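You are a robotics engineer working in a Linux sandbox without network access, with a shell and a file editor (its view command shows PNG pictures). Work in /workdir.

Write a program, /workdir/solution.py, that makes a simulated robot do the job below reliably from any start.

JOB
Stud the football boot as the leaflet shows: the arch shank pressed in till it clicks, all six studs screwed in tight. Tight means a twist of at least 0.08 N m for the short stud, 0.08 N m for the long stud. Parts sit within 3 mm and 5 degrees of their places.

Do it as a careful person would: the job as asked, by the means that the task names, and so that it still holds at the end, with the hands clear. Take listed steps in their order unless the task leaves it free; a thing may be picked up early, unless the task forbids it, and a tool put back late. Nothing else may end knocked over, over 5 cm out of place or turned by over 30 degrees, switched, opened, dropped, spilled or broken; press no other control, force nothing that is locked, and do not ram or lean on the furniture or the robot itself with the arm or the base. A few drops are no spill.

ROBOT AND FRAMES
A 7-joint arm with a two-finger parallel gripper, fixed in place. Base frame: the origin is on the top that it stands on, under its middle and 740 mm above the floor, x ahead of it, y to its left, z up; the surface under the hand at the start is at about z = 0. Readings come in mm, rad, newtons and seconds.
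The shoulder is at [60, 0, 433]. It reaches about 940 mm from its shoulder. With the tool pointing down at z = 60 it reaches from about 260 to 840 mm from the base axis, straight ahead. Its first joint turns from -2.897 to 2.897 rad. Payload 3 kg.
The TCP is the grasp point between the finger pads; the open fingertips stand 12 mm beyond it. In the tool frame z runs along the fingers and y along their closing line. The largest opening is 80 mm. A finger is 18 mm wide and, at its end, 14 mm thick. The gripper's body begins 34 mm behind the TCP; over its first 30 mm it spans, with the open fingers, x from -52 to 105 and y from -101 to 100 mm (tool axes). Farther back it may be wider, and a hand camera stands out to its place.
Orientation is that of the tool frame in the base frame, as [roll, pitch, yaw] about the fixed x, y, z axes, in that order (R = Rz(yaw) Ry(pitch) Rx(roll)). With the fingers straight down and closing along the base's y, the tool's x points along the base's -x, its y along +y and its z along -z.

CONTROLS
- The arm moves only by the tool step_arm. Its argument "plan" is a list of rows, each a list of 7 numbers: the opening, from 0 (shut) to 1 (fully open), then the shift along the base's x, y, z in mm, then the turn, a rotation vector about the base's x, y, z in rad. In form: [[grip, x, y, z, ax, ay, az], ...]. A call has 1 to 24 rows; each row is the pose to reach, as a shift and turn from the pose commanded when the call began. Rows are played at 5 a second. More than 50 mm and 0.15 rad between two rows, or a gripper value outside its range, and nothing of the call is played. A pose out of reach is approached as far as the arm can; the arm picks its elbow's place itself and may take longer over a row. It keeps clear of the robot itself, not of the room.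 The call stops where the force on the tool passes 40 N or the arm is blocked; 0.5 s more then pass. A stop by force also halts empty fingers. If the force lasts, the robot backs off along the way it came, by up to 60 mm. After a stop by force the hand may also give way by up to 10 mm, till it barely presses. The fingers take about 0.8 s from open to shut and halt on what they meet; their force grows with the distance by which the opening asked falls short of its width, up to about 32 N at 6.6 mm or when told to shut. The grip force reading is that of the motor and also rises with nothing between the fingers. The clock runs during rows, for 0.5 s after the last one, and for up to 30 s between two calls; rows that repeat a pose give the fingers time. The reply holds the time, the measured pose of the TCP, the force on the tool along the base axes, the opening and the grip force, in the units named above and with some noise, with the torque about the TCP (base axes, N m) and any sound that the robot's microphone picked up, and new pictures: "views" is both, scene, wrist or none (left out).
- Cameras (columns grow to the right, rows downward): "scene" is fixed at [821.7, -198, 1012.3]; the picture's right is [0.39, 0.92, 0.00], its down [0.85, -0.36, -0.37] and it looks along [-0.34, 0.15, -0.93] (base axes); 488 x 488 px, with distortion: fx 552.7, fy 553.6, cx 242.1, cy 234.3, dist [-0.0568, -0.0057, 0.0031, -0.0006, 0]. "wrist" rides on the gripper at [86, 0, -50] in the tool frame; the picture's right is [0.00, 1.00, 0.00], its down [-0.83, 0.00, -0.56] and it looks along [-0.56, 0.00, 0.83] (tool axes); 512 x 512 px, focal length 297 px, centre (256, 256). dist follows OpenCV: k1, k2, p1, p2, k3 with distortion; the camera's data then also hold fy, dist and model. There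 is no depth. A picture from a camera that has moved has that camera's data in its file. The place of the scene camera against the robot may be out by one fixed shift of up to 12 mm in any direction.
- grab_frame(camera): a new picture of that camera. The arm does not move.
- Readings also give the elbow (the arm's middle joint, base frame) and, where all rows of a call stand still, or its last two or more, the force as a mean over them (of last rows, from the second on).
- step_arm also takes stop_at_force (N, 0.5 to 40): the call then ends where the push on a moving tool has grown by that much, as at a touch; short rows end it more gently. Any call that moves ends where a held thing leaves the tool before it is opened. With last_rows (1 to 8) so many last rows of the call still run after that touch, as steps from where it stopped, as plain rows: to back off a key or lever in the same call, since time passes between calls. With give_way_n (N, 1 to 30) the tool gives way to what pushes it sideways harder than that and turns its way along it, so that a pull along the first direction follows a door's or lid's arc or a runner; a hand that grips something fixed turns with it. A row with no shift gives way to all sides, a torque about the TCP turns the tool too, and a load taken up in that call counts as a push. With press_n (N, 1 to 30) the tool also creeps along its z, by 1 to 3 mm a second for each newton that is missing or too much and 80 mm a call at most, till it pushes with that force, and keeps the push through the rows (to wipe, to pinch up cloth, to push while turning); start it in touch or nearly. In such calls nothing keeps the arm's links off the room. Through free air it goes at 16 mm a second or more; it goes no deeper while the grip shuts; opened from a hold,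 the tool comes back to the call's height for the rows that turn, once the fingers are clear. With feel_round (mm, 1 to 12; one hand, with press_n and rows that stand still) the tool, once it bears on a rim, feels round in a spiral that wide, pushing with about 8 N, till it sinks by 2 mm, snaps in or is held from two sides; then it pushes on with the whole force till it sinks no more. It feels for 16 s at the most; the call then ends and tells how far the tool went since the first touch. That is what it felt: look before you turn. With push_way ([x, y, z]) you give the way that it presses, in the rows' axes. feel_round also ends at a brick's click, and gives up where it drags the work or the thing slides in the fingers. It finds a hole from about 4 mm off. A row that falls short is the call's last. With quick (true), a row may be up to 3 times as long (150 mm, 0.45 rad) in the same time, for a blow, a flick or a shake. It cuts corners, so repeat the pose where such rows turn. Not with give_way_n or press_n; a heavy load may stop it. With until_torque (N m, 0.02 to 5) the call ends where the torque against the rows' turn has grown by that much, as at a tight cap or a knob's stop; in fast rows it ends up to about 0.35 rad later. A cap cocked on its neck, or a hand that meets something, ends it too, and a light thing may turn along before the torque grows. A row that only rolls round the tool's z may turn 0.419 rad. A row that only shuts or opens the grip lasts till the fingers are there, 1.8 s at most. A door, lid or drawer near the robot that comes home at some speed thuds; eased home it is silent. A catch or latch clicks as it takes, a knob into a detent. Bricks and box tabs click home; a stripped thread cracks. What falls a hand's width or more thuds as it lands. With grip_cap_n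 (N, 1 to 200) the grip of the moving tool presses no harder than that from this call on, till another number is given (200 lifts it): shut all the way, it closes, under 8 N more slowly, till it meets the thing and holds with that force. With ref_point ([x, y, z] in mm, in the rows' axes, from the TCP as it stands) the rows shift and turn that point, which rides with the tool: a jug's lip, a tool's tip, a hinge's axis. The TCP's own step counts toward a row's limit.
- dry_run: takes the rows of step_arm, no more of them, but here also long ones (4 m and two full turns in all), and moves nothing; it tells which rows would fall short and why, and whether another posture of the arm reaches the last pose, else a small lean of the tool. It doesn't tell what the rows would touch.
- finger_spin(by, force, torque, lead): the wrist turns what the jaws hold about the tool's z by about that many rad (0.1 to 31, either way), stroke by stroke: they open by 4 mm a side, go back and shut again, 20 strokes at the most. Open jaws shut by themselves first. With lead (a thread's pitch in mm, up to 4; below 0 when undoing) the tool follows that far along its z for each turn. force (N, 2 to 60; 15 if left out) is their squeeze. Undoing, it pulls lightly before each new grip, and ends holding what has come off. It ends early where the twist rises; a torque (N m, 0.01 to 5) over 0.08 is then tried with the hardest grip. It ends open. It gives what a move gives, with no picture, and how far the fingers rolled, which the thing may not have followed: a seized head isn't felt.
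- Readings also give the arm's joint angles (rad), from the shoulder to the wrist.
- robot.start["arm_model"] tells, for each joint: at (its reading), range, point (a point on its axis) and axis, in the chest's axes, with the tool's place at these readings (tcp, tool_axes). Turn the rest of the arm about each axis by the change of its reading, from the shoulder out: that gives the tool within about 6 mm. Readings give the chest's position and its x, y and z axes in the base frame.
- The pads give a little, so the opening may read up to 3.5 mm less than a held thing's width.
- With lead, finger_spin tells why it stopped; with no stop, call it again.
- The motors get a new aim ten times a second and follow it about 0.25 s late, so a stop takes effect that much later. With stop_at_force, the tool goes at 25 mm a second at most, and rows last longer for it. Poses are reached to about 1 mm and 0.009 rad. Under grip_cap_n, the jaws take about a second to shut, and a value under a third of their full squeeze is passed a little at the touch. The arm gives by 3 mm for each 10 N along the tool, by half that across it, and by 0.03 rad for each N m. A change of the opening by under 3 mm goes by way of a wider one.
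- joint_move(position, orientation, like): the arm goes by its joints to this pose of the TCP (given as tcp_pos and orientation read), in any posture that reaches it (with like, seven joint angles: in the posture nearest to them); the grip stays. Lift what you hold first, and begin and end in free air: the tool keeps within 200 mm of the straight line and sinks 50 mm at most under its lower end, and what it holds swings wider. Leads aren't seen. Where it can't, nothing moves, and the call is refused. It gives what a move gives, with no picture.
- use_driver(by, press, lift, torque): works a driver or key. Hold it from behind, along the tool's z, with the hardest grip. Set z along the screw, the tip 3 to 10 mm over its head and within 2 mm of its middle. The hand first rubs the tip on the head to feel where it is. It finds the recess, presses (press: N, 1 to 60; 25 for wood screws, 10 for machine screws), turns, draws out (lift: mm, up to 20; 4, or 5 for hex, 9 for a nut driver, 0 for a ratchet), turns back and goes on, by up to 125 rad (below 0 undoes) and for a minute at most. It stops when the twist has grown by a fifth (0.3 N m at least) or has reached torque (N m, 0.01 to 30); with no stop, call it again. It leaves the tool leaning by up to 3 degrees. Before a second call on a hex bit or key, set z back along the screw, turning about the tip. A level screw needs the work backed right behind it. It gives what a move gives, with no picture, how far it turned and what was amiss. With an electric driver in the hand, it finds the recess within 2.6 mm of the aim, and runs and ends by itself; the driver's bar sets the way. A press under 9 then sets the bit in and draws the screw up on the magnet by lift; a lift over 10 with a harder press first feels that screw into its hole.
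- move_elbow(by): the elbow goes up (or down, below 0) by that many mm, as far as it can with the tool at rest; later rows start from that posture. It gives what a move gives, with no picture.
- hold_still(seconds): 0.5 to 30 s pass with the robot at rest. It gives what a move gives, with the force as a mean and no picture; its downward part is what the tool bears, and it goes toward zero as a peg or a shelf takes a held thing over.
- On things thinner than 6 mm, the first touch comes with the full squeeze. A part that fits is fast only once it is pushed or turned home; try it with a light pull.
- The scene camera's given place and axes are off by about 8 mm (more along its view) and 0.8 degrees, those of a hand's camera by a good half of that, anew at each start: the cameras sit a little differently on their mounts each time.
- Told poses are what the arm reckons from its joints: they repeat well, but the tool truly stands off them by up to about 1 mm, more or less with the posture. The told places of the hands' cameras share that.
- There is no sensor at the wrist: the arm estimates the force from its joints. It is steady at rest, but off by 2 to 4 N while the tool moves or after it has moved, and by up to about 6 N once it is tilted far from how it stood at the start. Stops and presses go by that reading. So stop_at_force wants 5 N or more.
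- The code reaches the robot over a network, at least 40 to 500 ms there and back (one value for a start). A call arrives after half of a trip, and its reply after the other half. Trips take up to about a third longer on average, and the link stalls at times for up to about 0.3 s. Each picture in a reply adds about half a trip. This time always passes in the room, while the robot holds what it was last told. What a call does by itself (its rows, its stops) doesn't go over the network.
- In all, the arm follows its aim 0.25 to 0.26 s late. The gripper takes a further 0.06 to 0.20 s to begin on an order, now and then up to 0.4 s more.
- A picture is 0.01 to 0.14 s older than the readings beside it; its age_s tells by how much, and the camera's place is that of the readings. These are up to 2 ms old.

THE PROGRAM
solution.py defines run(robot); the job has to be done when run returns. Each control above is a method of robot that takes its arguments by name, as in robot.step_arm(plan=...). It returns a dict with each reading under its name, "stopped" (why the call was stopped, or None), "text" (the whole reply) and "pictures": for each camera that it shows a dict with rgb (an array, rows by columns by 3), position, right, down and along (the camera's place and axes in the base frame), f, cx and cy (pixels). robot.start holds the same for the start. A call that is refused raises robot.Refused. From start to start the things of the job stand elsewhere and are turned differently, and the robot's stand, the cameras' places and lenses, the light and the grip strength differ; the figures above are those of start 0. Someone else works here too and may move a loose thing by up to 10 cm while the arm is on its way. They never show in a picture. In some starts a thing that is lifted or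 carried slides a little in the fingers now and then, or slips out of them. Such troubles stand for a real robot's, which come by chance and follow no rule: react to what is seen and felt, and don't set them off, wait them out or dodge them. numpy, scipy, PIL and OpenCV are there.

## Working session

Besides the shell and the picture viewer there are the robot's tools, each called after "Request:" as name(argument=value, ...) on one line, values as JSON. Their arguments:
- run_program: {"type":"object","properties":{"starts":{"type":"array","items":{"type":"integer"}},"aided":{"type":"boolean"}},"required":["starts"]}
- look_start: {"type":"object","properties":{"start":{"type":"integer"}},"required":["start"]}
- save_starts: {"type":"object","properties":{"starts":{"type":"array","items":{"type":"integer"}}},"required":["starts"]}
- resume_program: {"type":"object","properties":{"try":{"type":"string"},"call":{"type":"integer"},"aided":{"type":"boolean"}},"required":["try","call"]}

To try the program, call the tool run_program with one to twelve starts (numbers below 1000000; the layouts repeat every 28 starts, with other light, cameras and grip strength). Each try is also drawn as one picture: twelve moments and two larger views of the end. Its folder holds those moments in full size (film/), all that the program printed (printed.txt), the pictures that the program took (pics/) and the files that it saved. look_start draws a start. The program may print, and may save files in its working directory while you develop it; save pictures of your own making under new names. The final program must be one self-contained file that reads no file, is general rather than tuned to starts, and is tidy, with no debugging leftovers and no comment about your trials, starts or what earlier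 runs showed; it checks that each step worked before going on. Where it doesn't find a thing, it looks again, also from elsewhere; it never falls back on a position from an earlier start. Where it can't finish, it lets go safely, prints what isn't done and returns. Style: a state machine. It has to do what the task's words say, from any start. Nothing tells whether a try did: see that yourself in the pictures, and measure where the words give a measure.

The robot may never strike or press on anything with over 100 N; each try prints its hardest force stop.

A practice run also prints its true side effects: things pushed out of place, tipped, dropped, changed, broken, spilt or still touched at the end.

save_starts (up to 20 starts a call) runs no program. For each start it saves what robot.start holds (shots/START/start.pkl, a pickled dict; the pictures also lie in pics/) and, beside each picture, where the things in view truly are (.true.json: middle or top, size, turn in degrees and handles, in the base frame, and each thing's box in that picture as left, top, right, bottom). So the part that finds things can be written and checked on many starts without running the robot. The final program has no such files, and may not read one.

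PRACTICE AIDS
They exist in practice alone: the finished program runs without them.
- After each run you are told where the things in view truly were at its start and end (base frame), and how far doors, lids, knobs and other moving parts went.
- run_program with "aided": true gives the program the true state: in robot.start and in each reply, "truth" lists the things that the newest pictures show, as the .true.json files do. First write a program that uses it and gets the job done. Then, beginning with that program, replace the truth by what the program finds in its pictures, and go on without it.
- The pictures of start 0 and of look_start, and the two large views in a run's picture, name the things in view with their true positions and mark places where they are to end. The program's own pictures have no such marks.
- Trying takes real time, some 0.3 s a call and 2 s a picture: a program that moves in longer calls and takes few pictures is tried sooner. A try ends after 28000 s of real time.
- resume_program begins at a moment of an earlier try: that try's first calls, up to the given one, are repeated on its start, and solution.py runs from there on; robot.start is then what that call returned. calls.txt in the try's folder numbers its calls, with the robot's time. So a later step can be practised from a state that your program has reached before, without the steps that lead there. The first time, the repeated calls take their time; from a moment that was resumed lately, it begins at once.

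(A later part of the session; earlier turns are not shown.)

Request:
run_program(starts=[224,225,226,227,228,229,230,231,232,233,234,235])

```text
start 224: the program ran to its end; ended at 1926 s after 582 calls; force stops 0; side effects: none; picture: runs/035_start224/film.png
truly, at the start (base frame, mm): arch shank middle [313.0, -53.0, 6.0], turned -146.0 degrees; short stud middle [848.0, 127.0, 10.0], turned 32.0 degrees; short stud middle [673.0, 142.0, 10.0], turned -156.0 degrees; short stud middle [862.0, 75.0, 10.0], turned 132.0 degrees; short stud middle [549.0, 126.0, 10.0], turned 105.0 degrees; long stud middle [270.0, -129.0, 11.0], turned -33.0 degrees; long stud middle [368.0, 165.0, 11.0], turned 110.0 degrees; short oak holder middle [240.0, 75.0, 7.0], turned 0.0 degrees; leaflet middle [416.0, 319.0, 133.0], turned 3.0 degrees; long oak holder middle [760.0, 35.0, 7.0], turned 0.0 degrees
truly, at the end (base frame, mm): arch shank middle [463.0, 36.0, 130.0], turned 180.0 degrees; short stud middle [516.0, 62.0, 131.0], turned 37.0 degrees; short stud middle [516.0, 9.0, 131.0], turned 159.0 degrees; short stud middle [563.0, 56.0, 131.0], turned 119.0 degrees; short stud middle [563.0, 11.0, 131.0], turned 105.0 degrees; long stud middle [412.0, 56.0, 133.0], turned -37.0 degrees; long stud middle [412.0, 14.0, 133.0], turned 79.0 degrees; leaflet middle [416.0, 319.0, 133.0], turned 3.0 degrees; short oak holder middle [240.0, 75.0, 7.0], turned 0.0 degrees; long oak holder middle [760.0, 35.0, 7.0], turned 0.0 degrees

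start 225: the program ran to its end; ended at 1915 s after 646 calls; force stops 0; side effects: none; picture: runs/035_start225/film.png
truly, at the start (base frame, mm): arch shank middle [277.0, 296.0, 6.0], turned 90.0 degrees; short stud middle [693.0, 450.0, 10.0], turned -83.0 degrees; short stud middle [533.0, 390.0, 10.0], turned 44.0 degrees; short stud middle [792.0, 263.0, 10.0], turned 41.0 degrees; short stud middle [664.0, 209.0, 10.0], turned -52.0 degrees; long stud middle [389.0, 175.0, 11.0], turned 129.0 degrees; long stud middle [521.0, 179.0, 11.0], turned -124.0 degrees; leaflet middle [440.0, 546.0, 133.0], turned 2.0 degrees; short oak holder middle [190.0, 325.0, 7.0], turned 0.0 degrees; long oak holder middle [689.0, 393.0, 7.0], turned -2.0 degrees
truly, at the end (base frame, mm): arch shank middle [413.0, 286.0, 130.0], turned 0.0 degrees; short stud middle [513.0, 261.0, 131.0], turned -48.0 degrees; short stud middle [466.0, 312.0, 131.0], turned 29.0 degrees; short stud middle [513.0, 306.0, 131.0], turned 68.0 degrees; short stud middle [466.0, 259.0, 131.0], turned -59.0 degrees; long stud middle [362.0, 264.0, 133.0], turned 138.0 degrees; long stud middle [362.0, 306.0, 133.0], turned -92.0 degrees; leaflet middle [440.0, 546.0, 133.0], turned 2.0 degrees; short oak holder middle [190.0, 325.0, 7.0], turned 0.0 degrees; long oak holder middle [689.0, 393.0, 7.0], turned -2.0 degrees

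start 226: the program ran to its end; ended at 2002 s after 628 calls; force stops 0; side effects: none; picture: runs/035_start226/film.png
truly, at the start (base frame, mm): arch shank middle [60.0, -296.0, 6.0], turned 7.0 degrees; short stud middle [251.0, -273.0, 10.0], turned -129.0 degrees; short stud middle [302.0, -335.0, 9.0], turned 20.0 degrees; short stud middle [316.0, -722.0, 10.0], turned -11.0 degrees; long stud middle [69.0, -387.0, 11.0], turned -93.0 degrees; long stud middle [144.0, -525.0, 11.0], turned -155.0 degrees
truly, at the end (base frame, mm): arch shank middle [212.0, -373.0, 130.0], turned -45.0 degrees; short stud middle [296.0, -429.0, 131.0], turned -130.0 degrees; short stud middle [230.0, -429.0, 131.0], turned 169.0 degrees; short stud middle [267.0, -392.0, 131.0], turned -134.0 degrees; short stud middle [265.0, -461.0, 131.0], turned -9.0 degrees; long stud middle [190.0, -322.0, 133.0], turned -68.0 degrees; long stud middle [160.0, -352.0, 133.0], turned -89.0 degrees; leaflet middle [390.0, -167.0, 133.0], turned -47.0 degrees; long oak holder middle [421.0, -583.0, 7.0], turned -45.0 degrees; short oak holder middle [81.0, -187.0, 7.0], turned -45.0 degrees

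start 227: the program ran to its end; ended at 2005 s after 703 calls; force stops 0; side effects: none; picture: runs/035_start227/film.png
truly, at the start (base frame, mm): arch shank middle [410.0, 123.0, 6.0], turned 63.0 degrees; short stud middle [241.0, 70.0, 10.0], turned 86.0 degrees; short stud middle [317.0, -151.0, 10.0], turned -50.0 degrees; short stud middle [168.0, -36.0, 10.0], turned -116.0 degrees; short stud middle [272.0, -226.0, 10.0], turned 64.0 degrees; long stud middle [223.0, 25.0, 11.0], turned 33.0 degrees; long stud middle [450.0, -130.0, 11.0], turned -55.0 degrees; leaflet middle [616.0, -166.0, 133.0], turned -137.0 degrees; long oak holder middle [194.0, -209.0, 7.0], turned -135.0 degrees
truly, at the end (base frame, mm): arch shank middle [405.0, 1.0, 130.0], turned 45.0 degrees; short stud middle [349.0, -84.0, 131.0], turned 162.0 degrees; short stud middle [317.0, -52.0, 131.0], turned 4.0 degrees; short stud middle [386.0, -55.0, 131.0], turned 101.0 degrees; short stud middle [349.0, -18.0, 131.0], turned -157.0 degrees; long stud middle [455.0, 23.0, 133.0], turned 13.0 degrees; long stud middle [426.0, 52.0, 133.0], turned -146.0 degrees; leaflet middle [616.0, -166.0, 133.0], turned -137.0 degrees; short oak holder middle [590.0, 131.0, 7.0], turned -135.0 degrees

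start 228: the program ran to its end; ended at 2035 s after 629 calls; force stops 0; side effects: none; picture: runs/035_start228/film.png
truly, at the start (base frame, mm): arch shank middle [285.0, -117.0, 6.0], turned -119.0 degrees; short stud middle [386.0, -211.0, 10.0], turned -123.0 degrees; short stud middle [458.0, -274.0, 10.0], turned -169.0 degrees; short stud middle [739.0, -459.0, 10.0], turned -55.0 degrees; short stud middle [638.0, -392.0, 10.0], turned 84.0 degrees; long stud middle [419.0, 25.0, 11.0], turned -169.0 degrees; long stud middle [622.0, -130.0, 11.0], turned 129.0 degrees; leaflet middle [687.0, 21.0, 133.0], turned -48.0 degrees; short oak holder middle [329.0, 60.0, 7.0], turned -45.0 degrees
truly, at the end (base frame, mm): arch shank middle [459.0, -125.0, 130.0], turned -45.0 degrees; short stud middle [477.0, -182.0, 131.0], turned -128.0 degrees; short stud middle [512.0, -213.0, 131.0], turned 179.0 degrees; short stud middle [544.0, -182.0, 131.0], turned -27.0 degrees; short stud middle [515.0, -144.0, 131.0], turned 99.0 degrees; long stud middle [437.0, -75.0, 133.0], turned 155.0 degrees; long stud middle [407.0, -104.0, 133.0], turned 111.0 degrees; leaflet middle [687.0, 21.0, 133.0], turned -48.0 degrees; short oak holder middle [329.0, 60.0, 7.0], turned -45.0 degrees; long oak holder middle [668.0, -336.0, 7.0], turned -45.0 degrees
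INSERT: the arm was stopped: the held thing left the tool; the commanded pose is now the measured one

start 229: the program ran to its end; ended at 1719 s after 617 calls; force stops 0; side effects: none; picture: runs/035_start229/film.png
truly, at the start (base frame, mm): arch shank middle [321.0, 371.0, 6.0], turned 158.0 degrees; short stud middle [749.0, 70.0, 10.0], turned -92.0 degrees; short stud middle [679.0, 131.0, 10.0], turned 143.0 degrees; short stud middle [511.0, 143.0, 10.0], turned -78.0 degrees; short stud middle [493.0, 91.0, 10.0], turned -115.0 degrees; long stud middle [248.0, 114.0, 11.0], turned 3.0 degrees; long stud middle [203.0, 346.0, 11.0], turned 145.0 degrees; short oak holder middle [240.0, 275.0, 7.0], turned 0.0 degrees
truly, at the end (base frame, mm): arch shank middle [463.0, 236.0, 130.0], turned 180.0 degrees; short stud middle [563.0, 211.0, 131.0], turned -83.0 degrees; short stud middle [516.0, 262.0, 131.0], turned 168.0 degrees; short stud middle [563.0, 256.0, 131.0], turned -74.0 degrees; short stud middle [516.0, 209.0, 131.0], turned -104.0 degrees; long stud middle [412.0, 214.0, 133.0], turned 151.0 degrees; long stud middle [412.0, 256.0, 133.0], turned 78.0 degrees; leaflet middle [597.0, 448.0, 133.0], turned 7.0 degrees; short oak holder middle [240.0, 275.0, 7.0], turned 0.0 degrees; long oak holder middle [760.0, 235.0, 7.0], turned 0.0 degrees
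GRIP: the short stud has slipped out of the fingers

start 230: the program ran to its end; ended at 2005 s after 597 calls; force stops 0; side effects: none; picture: runs/035_start230/film.png
truly, at the start (base frame, mm): arch shank middle [239.0, 260.0, 6.0], turned 2.0 degrees; short stud middle [226.0, 424.0, 10.0], turned -58.0 degrees; short stud middle [341.0, 505.0, 10.0], turned -60.0 degrees; short stud middle [102.0, 562.0, 10.0], turned -136.0 degrees; short stud middle [266.0, 510.0, 10.0], turned 168.0 degrees; long stud middle [60.0, 534.0, 11.0], turned -65.0 degrees; long stud middle [197.0, 372.0, 11.0], turned -31.0 degrees
truly, at the end (base frame, mm): arch shank middle [161.0, 494.0, 130.0], turned 45.0 degrees; short stud middle [249.0, 547.0, 131.0], turned -62.0 degrees; short stud middle [180.0, 550.0, 131.0], turned -40.0 degrees; short stud middle [217.0, 579.0, 131.0], turned 162.0 degrees; short stud middle [217.0, 513.0, 131.0], turned 176.0 degrees; long stud middle [110.0, 472.0, 133.0], turned -70.0 degrees; long stud middle [140.0, 443.0, 133.0], turned -18.0 degrees; leaflet middle [-90.0, 636.0, 133.0], turned 47.0 degrees; short oak holder middle [-25.0, 364.0, 7.0], turned 45.0 degrees; long oak holder middle [371.0, 703.0, 7.0], turned 45.0 degrees

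start 231: the program ran to its end; ended at 2169 s after 731 calls; force stops 0; side effects: none; picture: runs/035_start231/film.png
truly, at the start (base frame, mm): arch shank middle [485.0, -10.0, 6.0], turned 75.0 degrees; short stud middle [334.0, 134.0, 10.0], turned -43.0 degrees; short stud middle [767.0, 258.0, 10.0], turned 119.0 degrees; short stud middle [693.0, 215.0, 10.0], turned -155.0 degrees; short stud middle [693.0, -1.0, 10.0], turned -173.0 degrees
truly, at the end (base frame, mm): arch shank middle [463.0, 136.0, 130.0], turned 0.0 degrees; short stud middle [563.0, 156.0, 131.0], turned 11.0 degrees; short stud middle [516.0, 162.0, 131.0], turned 105.0 degrees; short stud middle [563.0, 111.0, 131.0], turned -160.0 degrees; short stud middle [516.0, 109.0, 131.0], turned -158.0 degrees; long stud middle [412.0, 156.0, 133.0], turned -151.0 degrees; long stud middle [412.0, 114.0, 133.0], turned 16.0 degrees; leaflet middle [406.0, 381.0, 133.0], turned 6.0 degrees; short oak holder middle [240.0, 175.0, 7.0], turned 0.0 degrees; long oak holder middle [760.0, 135.0, 7.0], turned 0.0 degrees

start 232: the program ran to its end; ended at 1805 s after 636 calls; force stops 0; side effects: none; picture: runs/035_start232/film.png
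truly, at the start (base frame, mm): arch shank middle [303.0, -289.0, 6.0], turned 21.0 degrees; short stud middle [576.0, -22.0, 10.0], turned -30.0 degrees; short stud middle [480.0, -21.0, 10.0], turned 69.0 degrees; short stud middle [526.0, -245.0, 10.0], turned 138.0 degrees; short stud middle [885.0, -83.0, 10.0], turned -173.0 degrees; long stud middle [309.0, -57.0, 11.0], turned 61.0 degrees; long stud middle [408.0, -261.0, 11.0], turned 79.0 degrees; leaflet middle [457.0, 161.0, 133.0], turned -1.0 degrees
truly, at the end (base frame, mm): arch shank middle [413.0, -114.0, 130.0], turned 0.0 degrees; short stud middle [513.0, -139.0, 131.0], turned -98.0 degrees; short stud middle [466.0, -88.0, 131.0], turned 65.0 degrees; short stud middle [466.0, -141.0, 131.0], turned 147.0 degrees; short stud middle [513.0, -94.0, 131.0], turned -155.0 degrees; long stud middle [362.0, -94.0, 133.0], turned -26.0 degrees; long stud middle [362.0, -136.0, 133.0], turned -32.0 degrees; leaflet middle [457.0, 161.0, 133.0], turned -1.0 degrees; long oak holder middle [710.0, -115.0, 7.0], turned 0.0 degrees; short oak holder middle [190.0, -75.0, 7.0], turned 0.0 degrees

start 233: the program ran to its end; ended at 2064 s after 632 calls; force stops 0; side effects: none; picture: runs/035_start233/film.png
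truly, at the start (base frame, mm): arch shank middle [286.0, 2.0, 6.0], turned 10.0 degrees; short stud middle [733.0, -304.0, 10.0], turned -65.0 degrees; short stud middle [636.0, -144.0, 10.0], turned -146.0 degrees; short stud middle [565.0, -328.0, 10.0], turned -163.0 degrees; long stud middle [363.0, -164.0, 11.0], turned 94.0 degrees; long stud middle [458.0, 147.0, 11.0], turned -178.0 degrees; long oak holder middle [668.0, -336.0, 7.0], turned -45.0 degrees
truly, at the end (base frame, mm): arch shank middle [459.0, -125.0, 130.0], turned -45.0 degrees; short stud middle [512.0, -213.0, 131.0], turned 31.0 degrees; short stud middle [544.0, -182.0, 131.0], turned -51.0 degrees; short stud middle [515.0, -144.0, 131.0], turned -134.0 degrees; short stud middle [477.0, -182.0, 131.0], turned -168.0 degrees; long stud middle [407.0, -104.0, 133.0], turned 82.0 degrees; long stud middle [437.0, -75.0, 133.0], turned 142.0 degrees; leaflet middle [759.0, -33.0, 133.0], turned -47.0 degrees; short oak holder middle [329.0, 60.0, 7.0], turned -45.0 degrees; long oak holder middle [668.0, -336.0, 7.0], turned -45.0 degrees
GRIP: the short stud has slipped out of the fingers

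start 234: the program ran to its end; ended at 1864 s after 618 calls; force stops 0; side effects: none; picture: runs/035_start234/film.png
truly, at the start (base frame, mm): arch shank middle [8.0, -252.0, 6.0], turned -121.0 degrees; short stud middle [213.0, -678.0, 10.0], turned 13.0 degrees; short stud middle [30.0, -560.0, 10.0], turned -116.0 degrees; short stud middle [283.0, -672.0, 10.0], turned 63.0 degrees; short stud middle [19.0, -761.0, 10.0], turned 67.0 degrees; long stud middle [208.0, -135.0, 11.0], turned 132.0 degrees; long stud middle [191.0, -640.0, 11.0], turned -170.0 degrees; leaflet middle [369.0, -401.0, 133.0], turned -89.0 degrees; short oak holder middle [175.0, -240.0, 7.0], turned -90.0 degrees
truly, at the end (base frame, mm): arch shank middle [136.0, -463.0, 130.0], turned -90.0 degrees; short stud middle [111.0, -563.0, 131.0], turned 17.0 degrees; short stud middle [162.0, -516.0, 131.0], turned -109.0 degrees; short stud middle [109.0, -516.0, 131.0], turned 63.0 degrees; short stud middle [156.0, -563.0, 131.0], turned 85.0 degrees; long stud middle [156.0, -412.0, 133.0], turned 39.0 degrees; long stud middle [114.0, -412.0, 133.0], turned -163.0 degrees; leaflet middle [369.0, -401.0, 133.0], turned -89.0 degrees; short oak holder middle [175.0, -240.0, 7.0], turned -90.0 degrees; long oak holder middle [135.0, -760.0, 7.0], turned -90.0 degrees
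INSERT: the arm was stopped: the held thing left the tool; the commanded pose is now the measured one

start 235: the program ran to its end; ended at 1833 s after 594 calls; force stops 0; side effects: none; picture: runs/035_start235/film.png
truly, at the start (base frame, mm): arch shank middle [79.0, 338.0, 6.0], turned 141.0 degrees; short stud middle [554.0, 286.0, 17.0], turned -27.0 degrees; short stud middle [603.0, 222.0, 10.0], turned 16.0 degrees; short stud middle [480.0, 375.0, 10.0], turned 53.0 degrees; short stud middle [575.0, 380.0, 10.0], turned 169.0 degrees; long stud middle [485.0, 155.0, 11.0], turned 63.0 degrees; long stud middle [300.0, 134.0, 11.0], turned 83.0 degrees; leaflet middle [510.0, 528.0, 133.0], turned -3.0 degrees; short oak holder middle [190.0, 325.0, 7.0], turned 0.0 degrees
truly, at the end (base frame, mm): arch shank middle [413.0, 286.0, 130.0], turned 0.0 degrees; short stud middle [513.0, 306.0, 131.0], turned -7.0 degrees; short stud middle [513.0, 261.0, 131.0], turned 31.0 degrees; short stud middle [466.0, 259.0, 131.0], turned -11.0 degrees; short stud middle [466.0, 312.0, 131.0], turned 168.0 degrees; long stud middle [362.0, 306.0, 133.0], turned 111.0 degrees; long stud middle [362.0, 264.0, 133.0], turned 112.0 degrees; leaflet middle [511.0, 549.0, 133.0], turned -5.0 degrees; short oak holder middle [190.0, 325.0, 7.0], turned 0.0 degrees; long oak holder middle [710.0, 285.0, 7.0], turned 0.0 degrees
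```

```bash
cd /workdir && grep -c "Not done" runs/035_start*/printed.txt | tr '\n' ' '; echo; tail -n 30 runs/035_start233/printed.txt | cut -c1-250 | head; cat > t41.py <<'E'
import cv2,glob,numpy as np,sys
ims=[]
for f in sorted(glob.glob('/workdir/runs/%s_start*/film.png'%sys.argv[1])):
    im=cv2.imread(f); h,w=im.shape[:2]; c=im[600:1000,760:1160].copy(); cv2.putText(c,f.split('start')[1].split('/')[0],(5,25),0,0.8,(255,255,255),2); ims.append(c)
while len(ims)%4: ims.append(ims[0]*0)
cv2.imwrite('/workdir/tmp/ends.png',np.vstack([np.hstack(ims[i:i+4]) for i in range(0,len(ims),4)]))
E
python3 t41.py 035; ls runs/035_start224/pics | tail -3
```

```text
runs/035_start224/printed.txt:0 runs/035_start225/printed.txt:0 runs/035_start226/printed.txt:0 runs/035_start227/printed.txt:0 runs/035_start228/printed.txt:0 runs/035_start229/printed.txt:0 runs/035_start230/printed.txt:0 runs/035_start231/printed.txt:0 runs/035_start232/printed.txt:0 runs/035_start233/printed.txt:0 runs/035_start234/printed.txt:0 runs/035_start235/printed.txt:0 
GRIP: the short stud has slipped out of the fingers
512_wrist.png
517_wrist.json
517_wrist.png
```

View /workdir/tmp/ends.png

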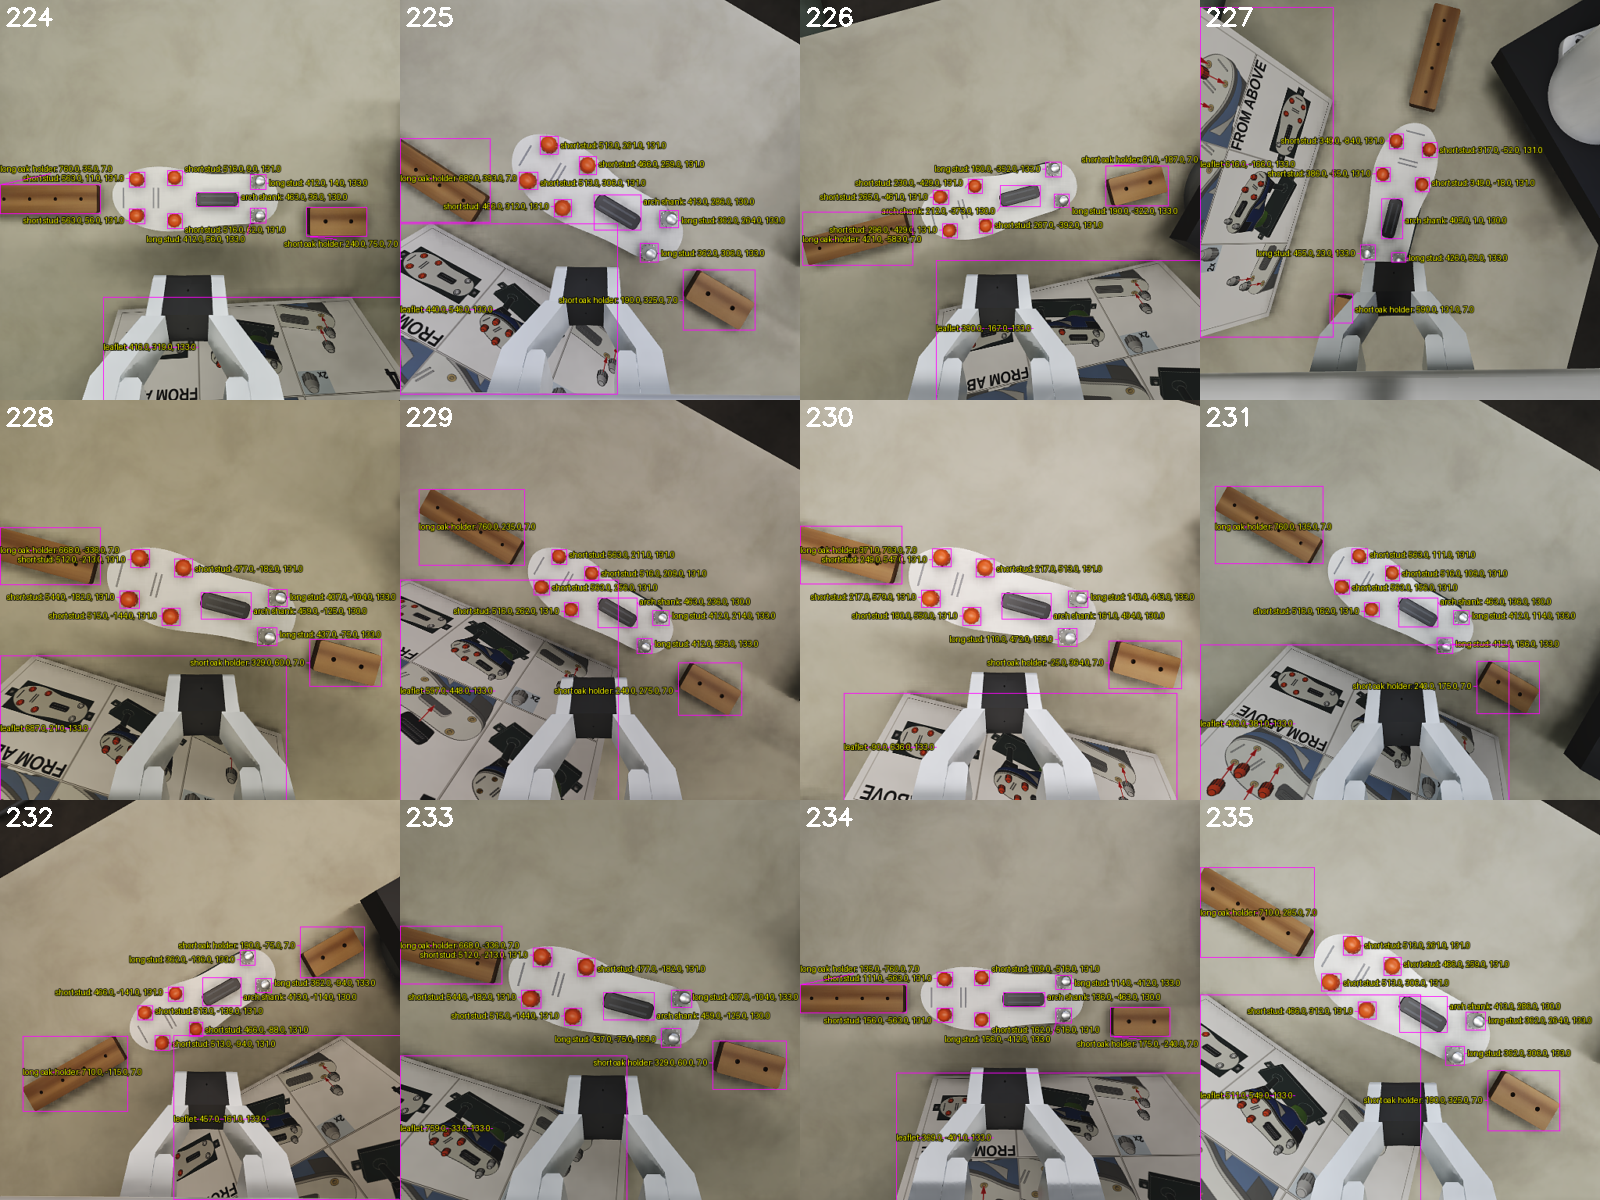

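Request:
run_program(starts=[236,237,238,239,240,241,242,243])

```text
start 236: the program ran to its end; ended at 2128 s after 728 calls; force stops 0; side effects: none; picture: runs/036_start236/film.png
truly, at the start (base frame, mm): arch shank middle [269.0, 309.0, 6.0], turned 107.0 degrees; short stud middle [516.0, 46.0, 10.0], turned 179.0 degrees; short stud middle [577.0, 358.0, 10.0], turned -81.0 degrees; short stud middle [535.0, 194.0, 10.0], turned -80.0 degrees; short stud middle [811.0, 221.0, 10.0], turned -88.0 degrees; long stud middle [321.0, 130.0, 11.0], turned 133.0 degrees; long stud middle [384.0, 347.0, 11.0], turned -146.0 degrees
truly, at the end (base frame, mm): arch shank middle [363.0, 236.0, 130.0], turned 180.0 degrees; short stud middle [416.0, 209.0, 131.0], turned -130.0 degrees; short stud middle [463.0, 256.0, 131.0], turned -69.0 degrees; short stud middle [463.0, 211.0, 131.0], turned -71.0 degrees; short stud middle [416.0, 262.0, 131.0], turned -58.0 degrees; long stud middle [312.0, 256.0, 133.0], turned -170.0 degrees; long stud middle [312.0, 214.0, 133.0], turned -179.0 degrees; leaflet middle [383.0, 518.0, 133.0], turned 3.0 degrees; short oak holder middle [140.0, 275.0, 7.0], turned 0.0 degrees; long oak holder middle [660.0, 235.0, 7.0], turned 0.0 degrees
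INSERT: the arm was stopped: the held thing left the tool; the commanded pose is now the measured one

start 237: the program ran to its end; ended at 1832 s after 614 calls; force stops 0; side effects: none; picture: runs/036_start237/film.png
truly, at the start (base frame, mm): arch shank middle [282.0, 277.0, 6.0], turned 83.0 degrees; short stud middle [707.0, 295.0, 10.0], turned -159.0 degrees; short stud middle [423.0, 127.0, 10.0], turned -38.0 degrees; short stud middle [632.0, 296.0, 10.0], turned 15.0 degrees; short stud middle [827.0, 246.0, 10.0], turned -95.0 degrees; long stud middle [346.0, 89.0, 9.0], turned 29.0 degrees; long stud middle [270.0, 11.0, 11.0], turned 80.0 degrees; leaflet middle [494.0, 466.0, 133.0], turned 0.0 degrees; short oak holder middle [190.0, 225.0, 7.0], turned 0.0 degrees; long oak holder middle [710.0, 185.0, 7.0], turned 0.0 degrees
truly, at the end (base frame, mm): arch shank middle [413.0, 186.0, 130.0], turned 0.0 degrees; short stud middle [466.0, 159.0, 131.0], turned -152.0 degrees; short stud middle [513.0, 206.0, 131.0], turned -50.0 degrees; short stud middle [513.0, 161.0, 131.0], turned 7.0 degrees; short stud middle [466.0, 212.0, 131.0], turned -75.0 degrees; long stud middle [362.0, 164.0, 133.0], turned -46.0 degrees; long stud middle [362.0, 206.0, 133.0], turned -167.0 degrees; leaflet middle [494.0, 466.0, 133.0], turned 0.0 degrees; short oak holder middle [190.0, 225.0, 7.0], turned 0.0 degrees; long oak holder middle [710.0, 185.0, 7.0], turned 0.0 degrees

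start 238: the program ran to its end; ended at 2064 s after 702 calls; force stops 0; side effects: none; picture: runs/036_start238/film.png
truly, at the start (base frame, mm): arch shank middle [284.0, 102.0, 6.0], turned -49.0 degrees; short stud middle [759.0, 177.0, 10.0], turned -78.0 degrees; short stud middle [455.0, 78.0, 10.0], turned 100.0 degrees; short stud middle [622.0, 143.0, 10.0], turned 29.0 degrees; short stud middle [796.0, 378.0, 10.0], turned -70.0 degrees; long stud middle [344.0, 140.0, 9.0], turned 52.0 degrees; long stud middle [458.0, 156.0, 11.0], turned -77.0 degrees
truly, at the end (base frame, mm): arch shank middle [363.0, 236.0, 130.0], turned 0.0 degrees; short stud middle [463.0, 211.0, 131.0], turned 156.0 degrees; short stud middle [463.0, 256.0, 131.0], turned 97.0 degrees; short stud middle [416.0, 209.0, 131.0], turned 56.0 degrees; short stud middle [416.0, 262.0, 131.0], turned 41.0 degrees; long stud middle [312.0, 214.0, 133.0], turned -61.0 degrees; long stud middle [312.0, 256.0, 133.0], turned 32.0 degrees; leaflet middle [429.0, 467.0, 133.0], turned -16.0 degrees; short oak holder middle [140.0, 275.0, 7.0], turned 0.0 degrees; long oak holder middle [660.0, 235.0, 7.0], turned 0.0 degrees
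INSERT: the arm was stopped: the held thing left the tool; the commanded pose is now the measured one

start 239: the program ran to its end; ended at 1900 s after 687 calls; force stops 0; side effects: none; picture: runs/036_start239/film.png
truly, at the start (base frame, mm): arch shank middle [532.0, 119.0, 6.0], turned 173.0 degrees; short stud middle [328.0, 177.0, 10.0], turned -127.0 degrees; short stud middle [192.0, -18.0, 10.0], turned 90.0 degrees; short stud middle [179.0, -292.0, 10.0], turned -173.0 degrees; long stud middle [457.0, -41.0, 11.0], turned -73.0 degrees; long stud middle [416.0, 203.0, 11.0], turned -102.0 degrees; short oak holder middle [590.0, 202.0, 7.0], turned -135.0 degrees; leaflet middle [557.0, -160.0, 133.0], turned -131.0 degrees
truly, at the end (base frame, mm): arch shank middle [405.0, 71.0, 130.0], turned -135.0 degrees; short stud middle [317.0, 18.0, 131.0], turned 76.0 degrees; short stud middle [349.0, 53.0, 131.0], turned 107.0 degrees; short stud middle [386.0, 16.0, 131.0], turned 129.0 degrees; short stud middle [349.0, -13.0, 131.0], turned 156.0 degrees; long stud middle [455.0, 93.0, 133.0], turned -34.0 degrees; long stud middle [426.0, 123.0, 133.0], turned -92.0 degrees; leaflet middle [557.0, -160.0, 133.0], turned -131.0 degrees; short oak holder middle [590.0, 202.0, 7.0], turned -135.0 degrees; long oak holder middle [194.0, -138.0, 7.0], turned -135.0 degrees
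INSERT: the short stud does not go in

start 240: the program ran to its end; ended at 2153 s after 735 calls; force stops 0; side effects: none; picture: runs/036_start240/film.png
truly, at the start (base frame, mm): arch shank middle [31.0, 394.0, 6.0], turned 132.0 degrees; short stud middle [296.0, 419.0, 10.0], turned 165.0 degrees; short stud middle [292.0, 550.0, 10.0], turned -134.0 degrees; short stud middle [255.0, 634.0, 9.0], turned 112.0 degrees; long stud middle [253.0, 400.0, 11.0], turned 0.0 degrees; long stud middle [243.0, 293.0, 11.0], turned 7.0 degrees
truly, at the end (base frame, mm): arch shank middle [161.0, 424.0, 130.0], turned 44.0 degrees; short stud middle [249.0, 477.0, 131.0], turned 172.0 degrees; short stud middle [217.0, 442.0, 131.0], turned -136.0 degrees; short stud middle [217.0, 508.0, 131.0], turned 19.0 degrees; short stud middle [180.0, 479.0, 131.0], turned -76.0 degrees; long stud middle [110.0, 402.0, 133.0], turned 78.0 degrees; long stud middle [140.0, 372.0, 133.0], turned -118.0 degrees; leaflet middle [32.0, 637.0, 133.0], turned 47.0 degrees; short oak holder middle [-25.0, 293.0, 7.0], turned 45.0 degrees
INSERT: the arm was stopped: the held thing left the tool; the commanded pose is now the measured one

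start 241: the program ran to its end; ended at 1808 s after 616 calls; force stops 0; side effects: none; picture: runs/036_start241/film.png
truly, at the start (base frame, mm): arch shank middle [387.0, 279.0, 6.0], turned 127.0 degrees; short stud middle [622.0, 306.0, 10.0], turned 75.0 degrees; short stud middle [449.0, 82.0, 10.0], turned -173.0 degrees; short stud middle [697.0, 53.0, 10.0], turned -105.0 degrees; short stud middle [674.0, 250.0, 10.0], turned -162.0 degrees; long stud middle [377.0, 92.0, 11.0], turned 42.0 degrees; long stud middle [201.0, 335.0, 11.0], turned 57.0 degrees; short oak holder middle [190.0, 225.0, 7.0], turned 0.0 degrees; leaflet middle [508.0, 451.0, 133.0], turned -1.0 degrees
truly, at the end (base frame, mm): arch shank middle [413.0, 186.0, 130.0], turned 180.0 degrees; short stud middle [466.0, 159.0, 131.0], turned 76.0 degrees; short stud middle [466.0, 212.0, 131.0], turned -165.0 degrees; short stud middle [513.0, 206.0, 131.0], turned -126.0 degrees; short stud middle [513.0, 161.0, 131.0], turned -131.0 degrees; long stud middle [362.0, 206.0, 133.0], turned 58.0 degrees; long stud middle [362.0, 164.0, 133.0], turned 30.0 degrees; leaflet middle [508.0, 451.0, 133.0], turned -1.0 degrees; short oak holder middle [190.0, 225.0, 7.0], turned 0.0 degrees; long oak holder middle [710.0, 185.0, 7.0], turned 0.0 degrees

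start 242: the program ran to its end; ended at 2270 s after 756 calls; force stops 0; side effects: none; picture: runs/036_start242/film.png
truly, at the start (base frame, mm): arch shank middle [305.0, 115.0, 6.0], turned 119.0 degrees; short stud middle [649.0, 214.0, 10.0], turned -141.0 degrees; short stud middle [609.0, 357.0, 10.0], turned -14.0 degrees; short stud middle [552.0, 362.0, 10.0], turned -173.0 degrees; short stud middle [729.0, 153.0, 10.0], turned -74.0 degrees; long stud middle [536.0, 203.0, 11.0], turned -73.0 degrees
truly, at the end (base frame, mm): arch shank middle [463.0, 286.0, 130.0], turned 180.0 degrees; short stud middle [516.0, 312.0, 131.0], turned -126.0 degrees; short stud middle [516.0, 259.0, 131.0], turned -22.0 degrees; short stud middle [563.0, 261.0, 131.0], turned -35.0 degrees; short stud middle [563.0, 306.0, 131.0], turned -53.0 degrees; long stud middle [412.0, 306.0, 133.0], turned -148.0 degrees; long stud middle [412.0, 264.0, 133.0], turned -14.0 degrees; leaflet middle [443.0, 569.0, 133.0], turned 5.0 degrees; short oak holder middle [240.0, 325.0, 7.0], turned 0.0 degrees; long oak holder middle [760.0, 285.0, 7.0], turned 0.0 degrees
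INSERT: the short stud does not go in

start 243: the program ran to its end; ended at 2112 s after 683 calls; force stops 0; side effects: none; picture: runs/036_start243/film.png
truly, at the start (base frame, mm): arch shank middle [553.0, -98.0, 6.0], turned -156.0 degrees; short stud middle [731.0, 94.0, 10.0], turned 167.0 degrees; short stud middle [772.0, -39.0, 10.0], turned -63.0 degrees; short stud middle [820.0, -82.0, 10.0], turned -130.0 degrees; short stud middle [564.0, 138.0, 10.0], turned 14.0 degrees; long stud middle [202.0, 175.0, 11.0], turned 107.0 degrees; long stud middle [303.0, 3.0, 11.0], turned 22.0 degrees; leaflet middle [545.0, 315.0, 133.0], turned -4.0 degrees; short oak holder middle [240.0, 75.0, 7.0], turned 0.0 degrees
truly, at the end (base frame, mm): arch shank middle [463.0, 36.0, 130.0], turned 0.0 degrees; short stud middle [563.0, 56.0, 131.0], turned 179.0 degrees; short stud middle [516.0, 62.0, 131.0], turned -50.0 degrees; short stud middle [516.0, 9.0, 131.0], turned -120.0 degrees; short stud middle [563.0, 11.0, 131.0], turned 81.0 degrees; long stud middle [412.0, 56.0, 133.0], turned 76.0 degrees; long stud middle [412.0, 14.0, 133.0], turned 31.0 degrees; leaflet middle [545.0, 315.0, 133.0], turned -4.0 degrees; short oak holder middle [240.0, 75.0, 7.0], turned 0.0 degrees; long oak holder middle [760.0, 35.0, 7.0], turned 0.0 degrees
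GRIP: the short stud is not where it was
```

Request:
run_program(starts=[244,245,246,247,248,249,250,251])

```text
start 244: the program ran to its end; ended at 2056 s after 657 calls; force stops 0; side effects: none; picture: runs/037_start244/film.png
truly, at the start (base frame, mm): arch shank middle [273.0, -408.0, 6.0], turned 98.0 degrees; short stud middle [322.0, -379.0, 10.0], turned -62.0 degrees; short stud middle [181.0, -393.0, 10.0], turned 134.0 degrees; short stud middle [263.0, -137.0, 10.0], turned 6.0 degrees; short stud middle [135.0, -343.0, 10.0], turned -121.0 degrees; long stud middle [413.0, -352.0, 11.0], turned 68.0 degrees; long stud middle [557.0, -181.0, 11.0], turned -6.0 degrees; leaflet middle [229.0, -555.0, 133.0], turned -180.0 degrees; long oak holder middle [-10.0, -285.0, 7.0], turned 180.0 degrees
truly, at the end (base frame, mm): arch shank middle [287.0, -286.0, 130.0], turned 0.0 degrees; short stud middle [187.0, -306.0, 131.0], turned 12.0 degrees; short stud middle [234.0, -312.0, 131.0], turned 153.0 degrees; short stud middle [187.0, -261.0, 131.0], turned 59.0 degrees; short stud middle [234.0, -259.0, 131.0], turned -51.0 degrees; long stud middle [338.0, -306.0, 133.0], turned 71.0 degrees; long stud middle [338.0, -264.0, 133.0], turned -59.0 degrees; leaflet middle [229.0, -555.0, 133.0], turned -180.0 degrees; short oak holder middle [510.0, -325.0, 7.0], turned 180.0 degrees; long oak holder middle [-10.0, -285.0, 7.0], turned 180.0 degrees

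start 245: the program ran to its end; ended at 2033 s after 638 calls; force stops 0; side effects: none; picture: runs/037_start245/film.png
truly, at the start (base frame, mm): arch shank middle [367.0, 134.0, 6.0], turned 121.0 degrees; short stud middle [551.0, 128.0, 10.0], turned 96.0 degrees; short stud middle [665.0, 117.0, 10.0], turned -153.0 degrees; short stud middle [866.0, 242.0, 10.0], turned -171.0 degrees; short stud middle [656.0, 202.0, 10.0], turned -122.0 degrees; long stud middle [267.0, 381.0, 11.0], turned 170.0 degrees; long stud middle [290.0, 315.0, 11.0], turned -30.0 degrees; short oak holder middle [190.0, 325.0, 7.0], turned 0.0 degrees; leaflet middle [505.0, 549.0, 133.0], turned 3.0 degrees
truly, at the end (base frame, mm): arch shank middle [413.0, 286.0, 130.0], turned -179.0 degrees; short stud middle [513.0, 306.0, 131.0], turned 127.0 degrees; short stud middle [466.0, 312.0, 131.0], turned -115.0 degrees; short stud middle [466.0, 259.0, 131.0], turned 64.0 degrees; short stud middle [513.0, 261.0, 131.0], turned 37.0 degrees; long stud middle [362.0, 264.0, 133.0], turned 138.0 degrees; long stud middle [362.0, 306.0, 133.0], turned -22.0 degrees; leaflet middle [505.0, 549.0, 133.0], turned 3.0 degrees; short oak holder middle [190.0, 325.0, 7.0], turned 0.0 degrees; long oak holder middle [710.0, 285.0, 7.0], turned 0.0 degrees
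GRIP: the short stud was not gripped

start 246: the program ran to its end; ended at 1963 s after 585 calls; force stops 1, the hardest at 40 N; side effects: none; picture: runs/037_start246/film.png
truly, at the start (base frame, mm): arch shank middle [352.0, 358.0, 6.0], turned -47.0 degrees; short stud middle [386.0, 131.0, 10.0], turned 32.0 degrees; short stud middle [808.0, 220.0, 10.0], turned -73.0 degrees; short stud middle [377.0, 422.0, 10.0], turned -88.0 degrees; short stud middle [763.0, 344.0, 10.0], turned 146.0 degrees; long stud middle [106.0, 369.0, 11.0], turned 171.0 degrees; long stud middle [216.0, 389.0, 11.0], turned 144.0 degrees; leaflet middle [429.0, 553.0, 133.0], turned -2.0 degrees; short oak holder middle [190.0, 325.0, 7.0], turned 0.0 degrees
truly, at the end (base frame, mm): arch shank middle [413.0, 286.0, 130.0], turned 0.0 degrees; short stud middle [513.0, 261.0, 131.0], turned 62.0 degrees; short stud middle [513.0, 306.0, 131.0], turned -54.0 degrees; short stud middle [466.0, 259.0, 131.0], turned -79.0 degrees; short stud middle [466.0, 312.0, 131.0], turned 152.0 degrees; long stud middle [362.0, 264.0, 133.0], turned 125.0 degrees; long stud middle [362.0, 306.0, 133.0], turned 97.0 degrees; leaflet middle [429.0, 553.0, 133.0], turned -2.0 degrees; short oak holder middle [190.0, 325.0, 7.0], turned 0.0 degrees; long oak holder middle [710.0, 285.0, 7.0], turned 0.0 degrees

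start 247: the program ran to its end; ended at 1964 s after 657 calls; force stops 0; side effects: none; picture: runs/037_start247/film.png
truly, at the start (base frame, mm): arch shank middle [309.0, -170.0, 6.0], turned 114.0 degrees; short stud middle [313.0, -435.0, 10.0], turned 65.0 degrees; short stud middle [485.0, -301.0, 10.0], turned -137.0 degrees; short stud middle [528.0, -324.0, 10.0], turned 39.0 degrees; short stud middle [438.0, -466.0, 10.0], turned 15.0 degrees; long stud middle [227.0, -201.0, 11.0], turned -153.0 degrees; long stud middle [318.0, -204.0, 11.0], turned -29.0 degrees; leaflet middle [539.0, -122.0, 133.0], turned -43.0 degrees
truly, at the end (base frame, mm): arch shank middle [353.0, -302.0, 130.0], turned 135.0 degrees; short stud middle [406.0, -390.0, 131.0], turned 44.0 degrees; short stud middle [438.0, -358.0, 131.0], turned -171.0 degrees; short stud middle [409.0, -321.0, 131.0], turned -11.0 degrees; short stud middle [371.0, -358.0, 131.0], turned 21.0 degrees; long stud middle [331.0, -252.0, 133.0], turned -136.0 degrees; long stud middle [301.0, -281.0, 133.0], turned 1.0 degrees; leaflet middle [539.0, -122.0, 133.0], turned -43.0 degrees; short oak holder middle [223.0, -117.0, 7.0], turned -45.0 degrees; long oak holder middle [562.0, -512.0, 7.0], turned -45.0 degrees

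start 248: the program ran to its end; ended at 1873 s after 656 calls; force stops 0; side effects: none; picture: runs/037_start248/film.png
truly, at the start (base frame, mm): arch shank middle [222.0, 306.0, 6.0], turned -109.0 degrees; short stud middle [693.0, 309.0, 10.0], turned 151.0 degrees; short stud middle [356.0, 391.0, 10.0], turned -46.0 degrees; short stud middle [438.0, 654.0, 10.0], turned -61.0 degrees; short stud middle [597.0, 414.0, 10.0], turned -102.0 degrees; long stud middle [397.0, 186.0, 11.0], turned -40.0 degrees; long stud middle [332.0, 176.0, 9.0], turned -36.0 degrees; leaflet middle [203.0, 515.0, 133.0], turned 42.0 degrees
truly, at the end (base frame, mm): arch shank middle [373.0, 282.0, 130.0], turned -135.0 degrees; short stud middle [461.0, 335.0, 131.0], turned 175.0 degrees; short stud middle [429.0, 367.0, 131.0], turned -92.0 degrees; short stud middle [392.0, 338.0, 131.0], turned -24.0 degrees; short stud middle [429.0, 300.0, 131.0], turned -93.0 degrees; long stud middle [352.0, 230.0, 133.0], turned 58.0 degrees; long stud middle [322.0, 260.0, 133.0], turned -27.0 degrees; leaflet middle [203.0, 515.0, 133.0], turned 42.0 degrees; short oak holder middle [284.0, 126.0, 7.0], turned 54.0 degrees; long oak holder middle [583.0, 491.0, 7.0], turned 45.0 degrees
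LAY_DOWN: the arm was stopped: the held thing left the tool; the commanded pose is now the measured one

start 249: the program ran to its end; ended at 2411 s after 833 calls; force stops 1, the hardest at 40 N; side effects: none; picture: runs/037_start249/film.png
truly, at the start (base frame, mm): arch shank middle [262.0, 224.0, 6.0], turned -36.0 degrees; short stud middle [517.0, 479.0, 10.0], turned -57.0 degrees; short stud middle [441.0, 717.0, 10.0], turned 18.0 degrees; short stud middle [272.0, 378.0, 10.0], turned -7.0 degrees; short stud middle [298.0, 621.0, 10.0], turned 148.0 degrees; long stud middle [173.0, 259.0, 11.0], turned -109.0 degrees; long stud middle [154.0, 305.0, 11.0], turned 147.0 degrees; leaflet middle [-1.0, 462.0, 133.0], turned 47.0 degrees; short oak holder middle [11.0, 258.0, 7.0], turned 45.0 degrees
truly, at the end (base frame, mm): arch shank middle [196.0, 388.0, 130.0], turned 45.0 degrees; short stud middle [253.0, 407.0, 131.0], turned -29.0 degrees; short stud middle [253.0, 473.0, 131.0], turned 24.0 degrees; short stud middle [215.0, 444.0, 131.0], turned 5.0 degrees; short stud middle [284.0, 441.0, 131.0], turned 134.0 degrees; long stud middle [146.0, 366.0, 133.0], turned 105.0 degrees; long stud middle [175.0, 337.0, 133.0], turned -150.0 degrees; leaflet middle [-1.0, 462.0, 133.0], turned 47.0 degrees; short oak holder middle [11.0, 258.0, 7.0], turned 45.0 degrees; long oak holder middle [407.0, 597.0, 7.0], turned 45.0 degrees
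GRIP: the short stud has slipped out of the fingers
GRIP: the long stud has slipped out of the fingers
GRIP: the long stud is not where it was
LAY_DOWN: the arm was stopped: the held thing left the tool; the commanded pose is now the measured one

start 250: the program ran to its end; ended at 1695 s after 572 calls; force stops 0; side effects: none; picture: runs/037_start250/film.png
truly, at the start (base frame, mm): arch shank middle [574.0, -107.0, 6.0], turned -92.0 degrees; short stud middle [647.0, -22.0, 10.0], turned -90.0 degrees; short stud middle [624.0, 89.0, 10.0], turned 65.0 degrees; short stud middle [719.0, -78.0, 10.0], turned 28.0 degrees; short stud middle [607.0, -161.0, 10.0], turned 48.0 degrees; long stud middle [276.0, -126.0, 11.0], turned -14.0 degrees; long stud middle [325.0, 78.0, 11.0], turned -111.0 degrees; leaflet middle [436.0, 295.0, 133.0], turned 5.0 degrees; short oak holder middle [240.0, 75.0, 7.0], turned 0.0 degrees
truly, at the end (base frame, mm): arch shank middle [463.0, 36.0, 130.0], turned 0.0 degrees; short stud middle [563.0, 56.0, 131.0], turned -85.0 degrees; short stud middle [516.0, 9.0, 131.0], turned 51.0 degrees; short stud middle [563.0, 11.0, 131.0], turned 36.0 degrees; short stud middle [516.0, 62.0, 131.0], turned 86.0 degrees; long stud middle [412.0, 14.0, 133.0], turned -40.0 degrees; long stud middle [412.0, 56.0, 133.0], turned -119.0 degrees; leaflet middle [436.0, 295.0, 133.0], turned 5.0 degrees; short oak holder middle [240.0, 75.0, 7.0], turned 0.0 degrees; long oak holder middle [760.0, 35.0, 7.0], turned 0.0 degrees

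start 251: the program ran to its end; ended at 1910 s after 654 calls; force stops 0; side effects: none; picture: runs/037_start251/film.png
truly, at the start (base frame, mm): arch shank middle [525.0, 125.0, 6.0], turned 43.0 degrees; short stud middle [593.0, 356.0, 10.0], turned 131.0 degrees; short stud middle [538.0, 331.0, 10.0], turned -124.0 degrees; short stud middle [717.0, 311.0, 10.0], turned -161.0 degrees; long stud middle [305.0, 151.0, 11.0], turned 8.0 degrees; long stud middle [221.0, 343.0, 11.0], turned -51.0 degrees
truly, at the end (base frame, mm): arch shank middle [463.0, 236.0, 130.0], turned 0.0 degrees; short stud middle [516.0, 209.0, 131.0], turned 125.0 degrees; short stud middle [563.0, 256.0, 131.0], turned -117.0 degrees; short stud middle [516.0, 262.0, 131.0], turned -135.0 degrees; short stud middle [563.0, 211.0, 131.0], turned -161.0 degrees; long stud middle [412.0, 214.0, 133.0], turned 17.0 degrees; long stud middle [412.0, 256.0, 133.0], turned -55.0 degrees; leaflet middle [363.0, 510.0, 133.0], turned -1.0 degrees; short oak holder middle [240.0, 275.0, 7.0], turned 0.0 degrees; long oak holder middle [760.0, 235.0, 7.0], turned 0.0 degrees
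```

```bash
cd /workdir && ls -la solution.py && wc -l solution.py && python3 -m py_compile solution.py && echo ok && python3 t41.py 036 && cp tmp/ends.png tmp/ends036.png && python3 t41.py 037 && cp tmp/ends.png tmp/ends037.png && ls -la tmp/ends03*.png
```

```text
-rw-r--r-- 1 agent agent 87404 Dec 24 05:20 solution.py
1722 solution.py
ok
-rw-r--r-- 1 agent agent 1578358 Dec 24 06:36 tmp/ends036.png
-rw-r--r-- 1 agent agent 1523237 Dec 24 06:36 tmp/ends037.png
```

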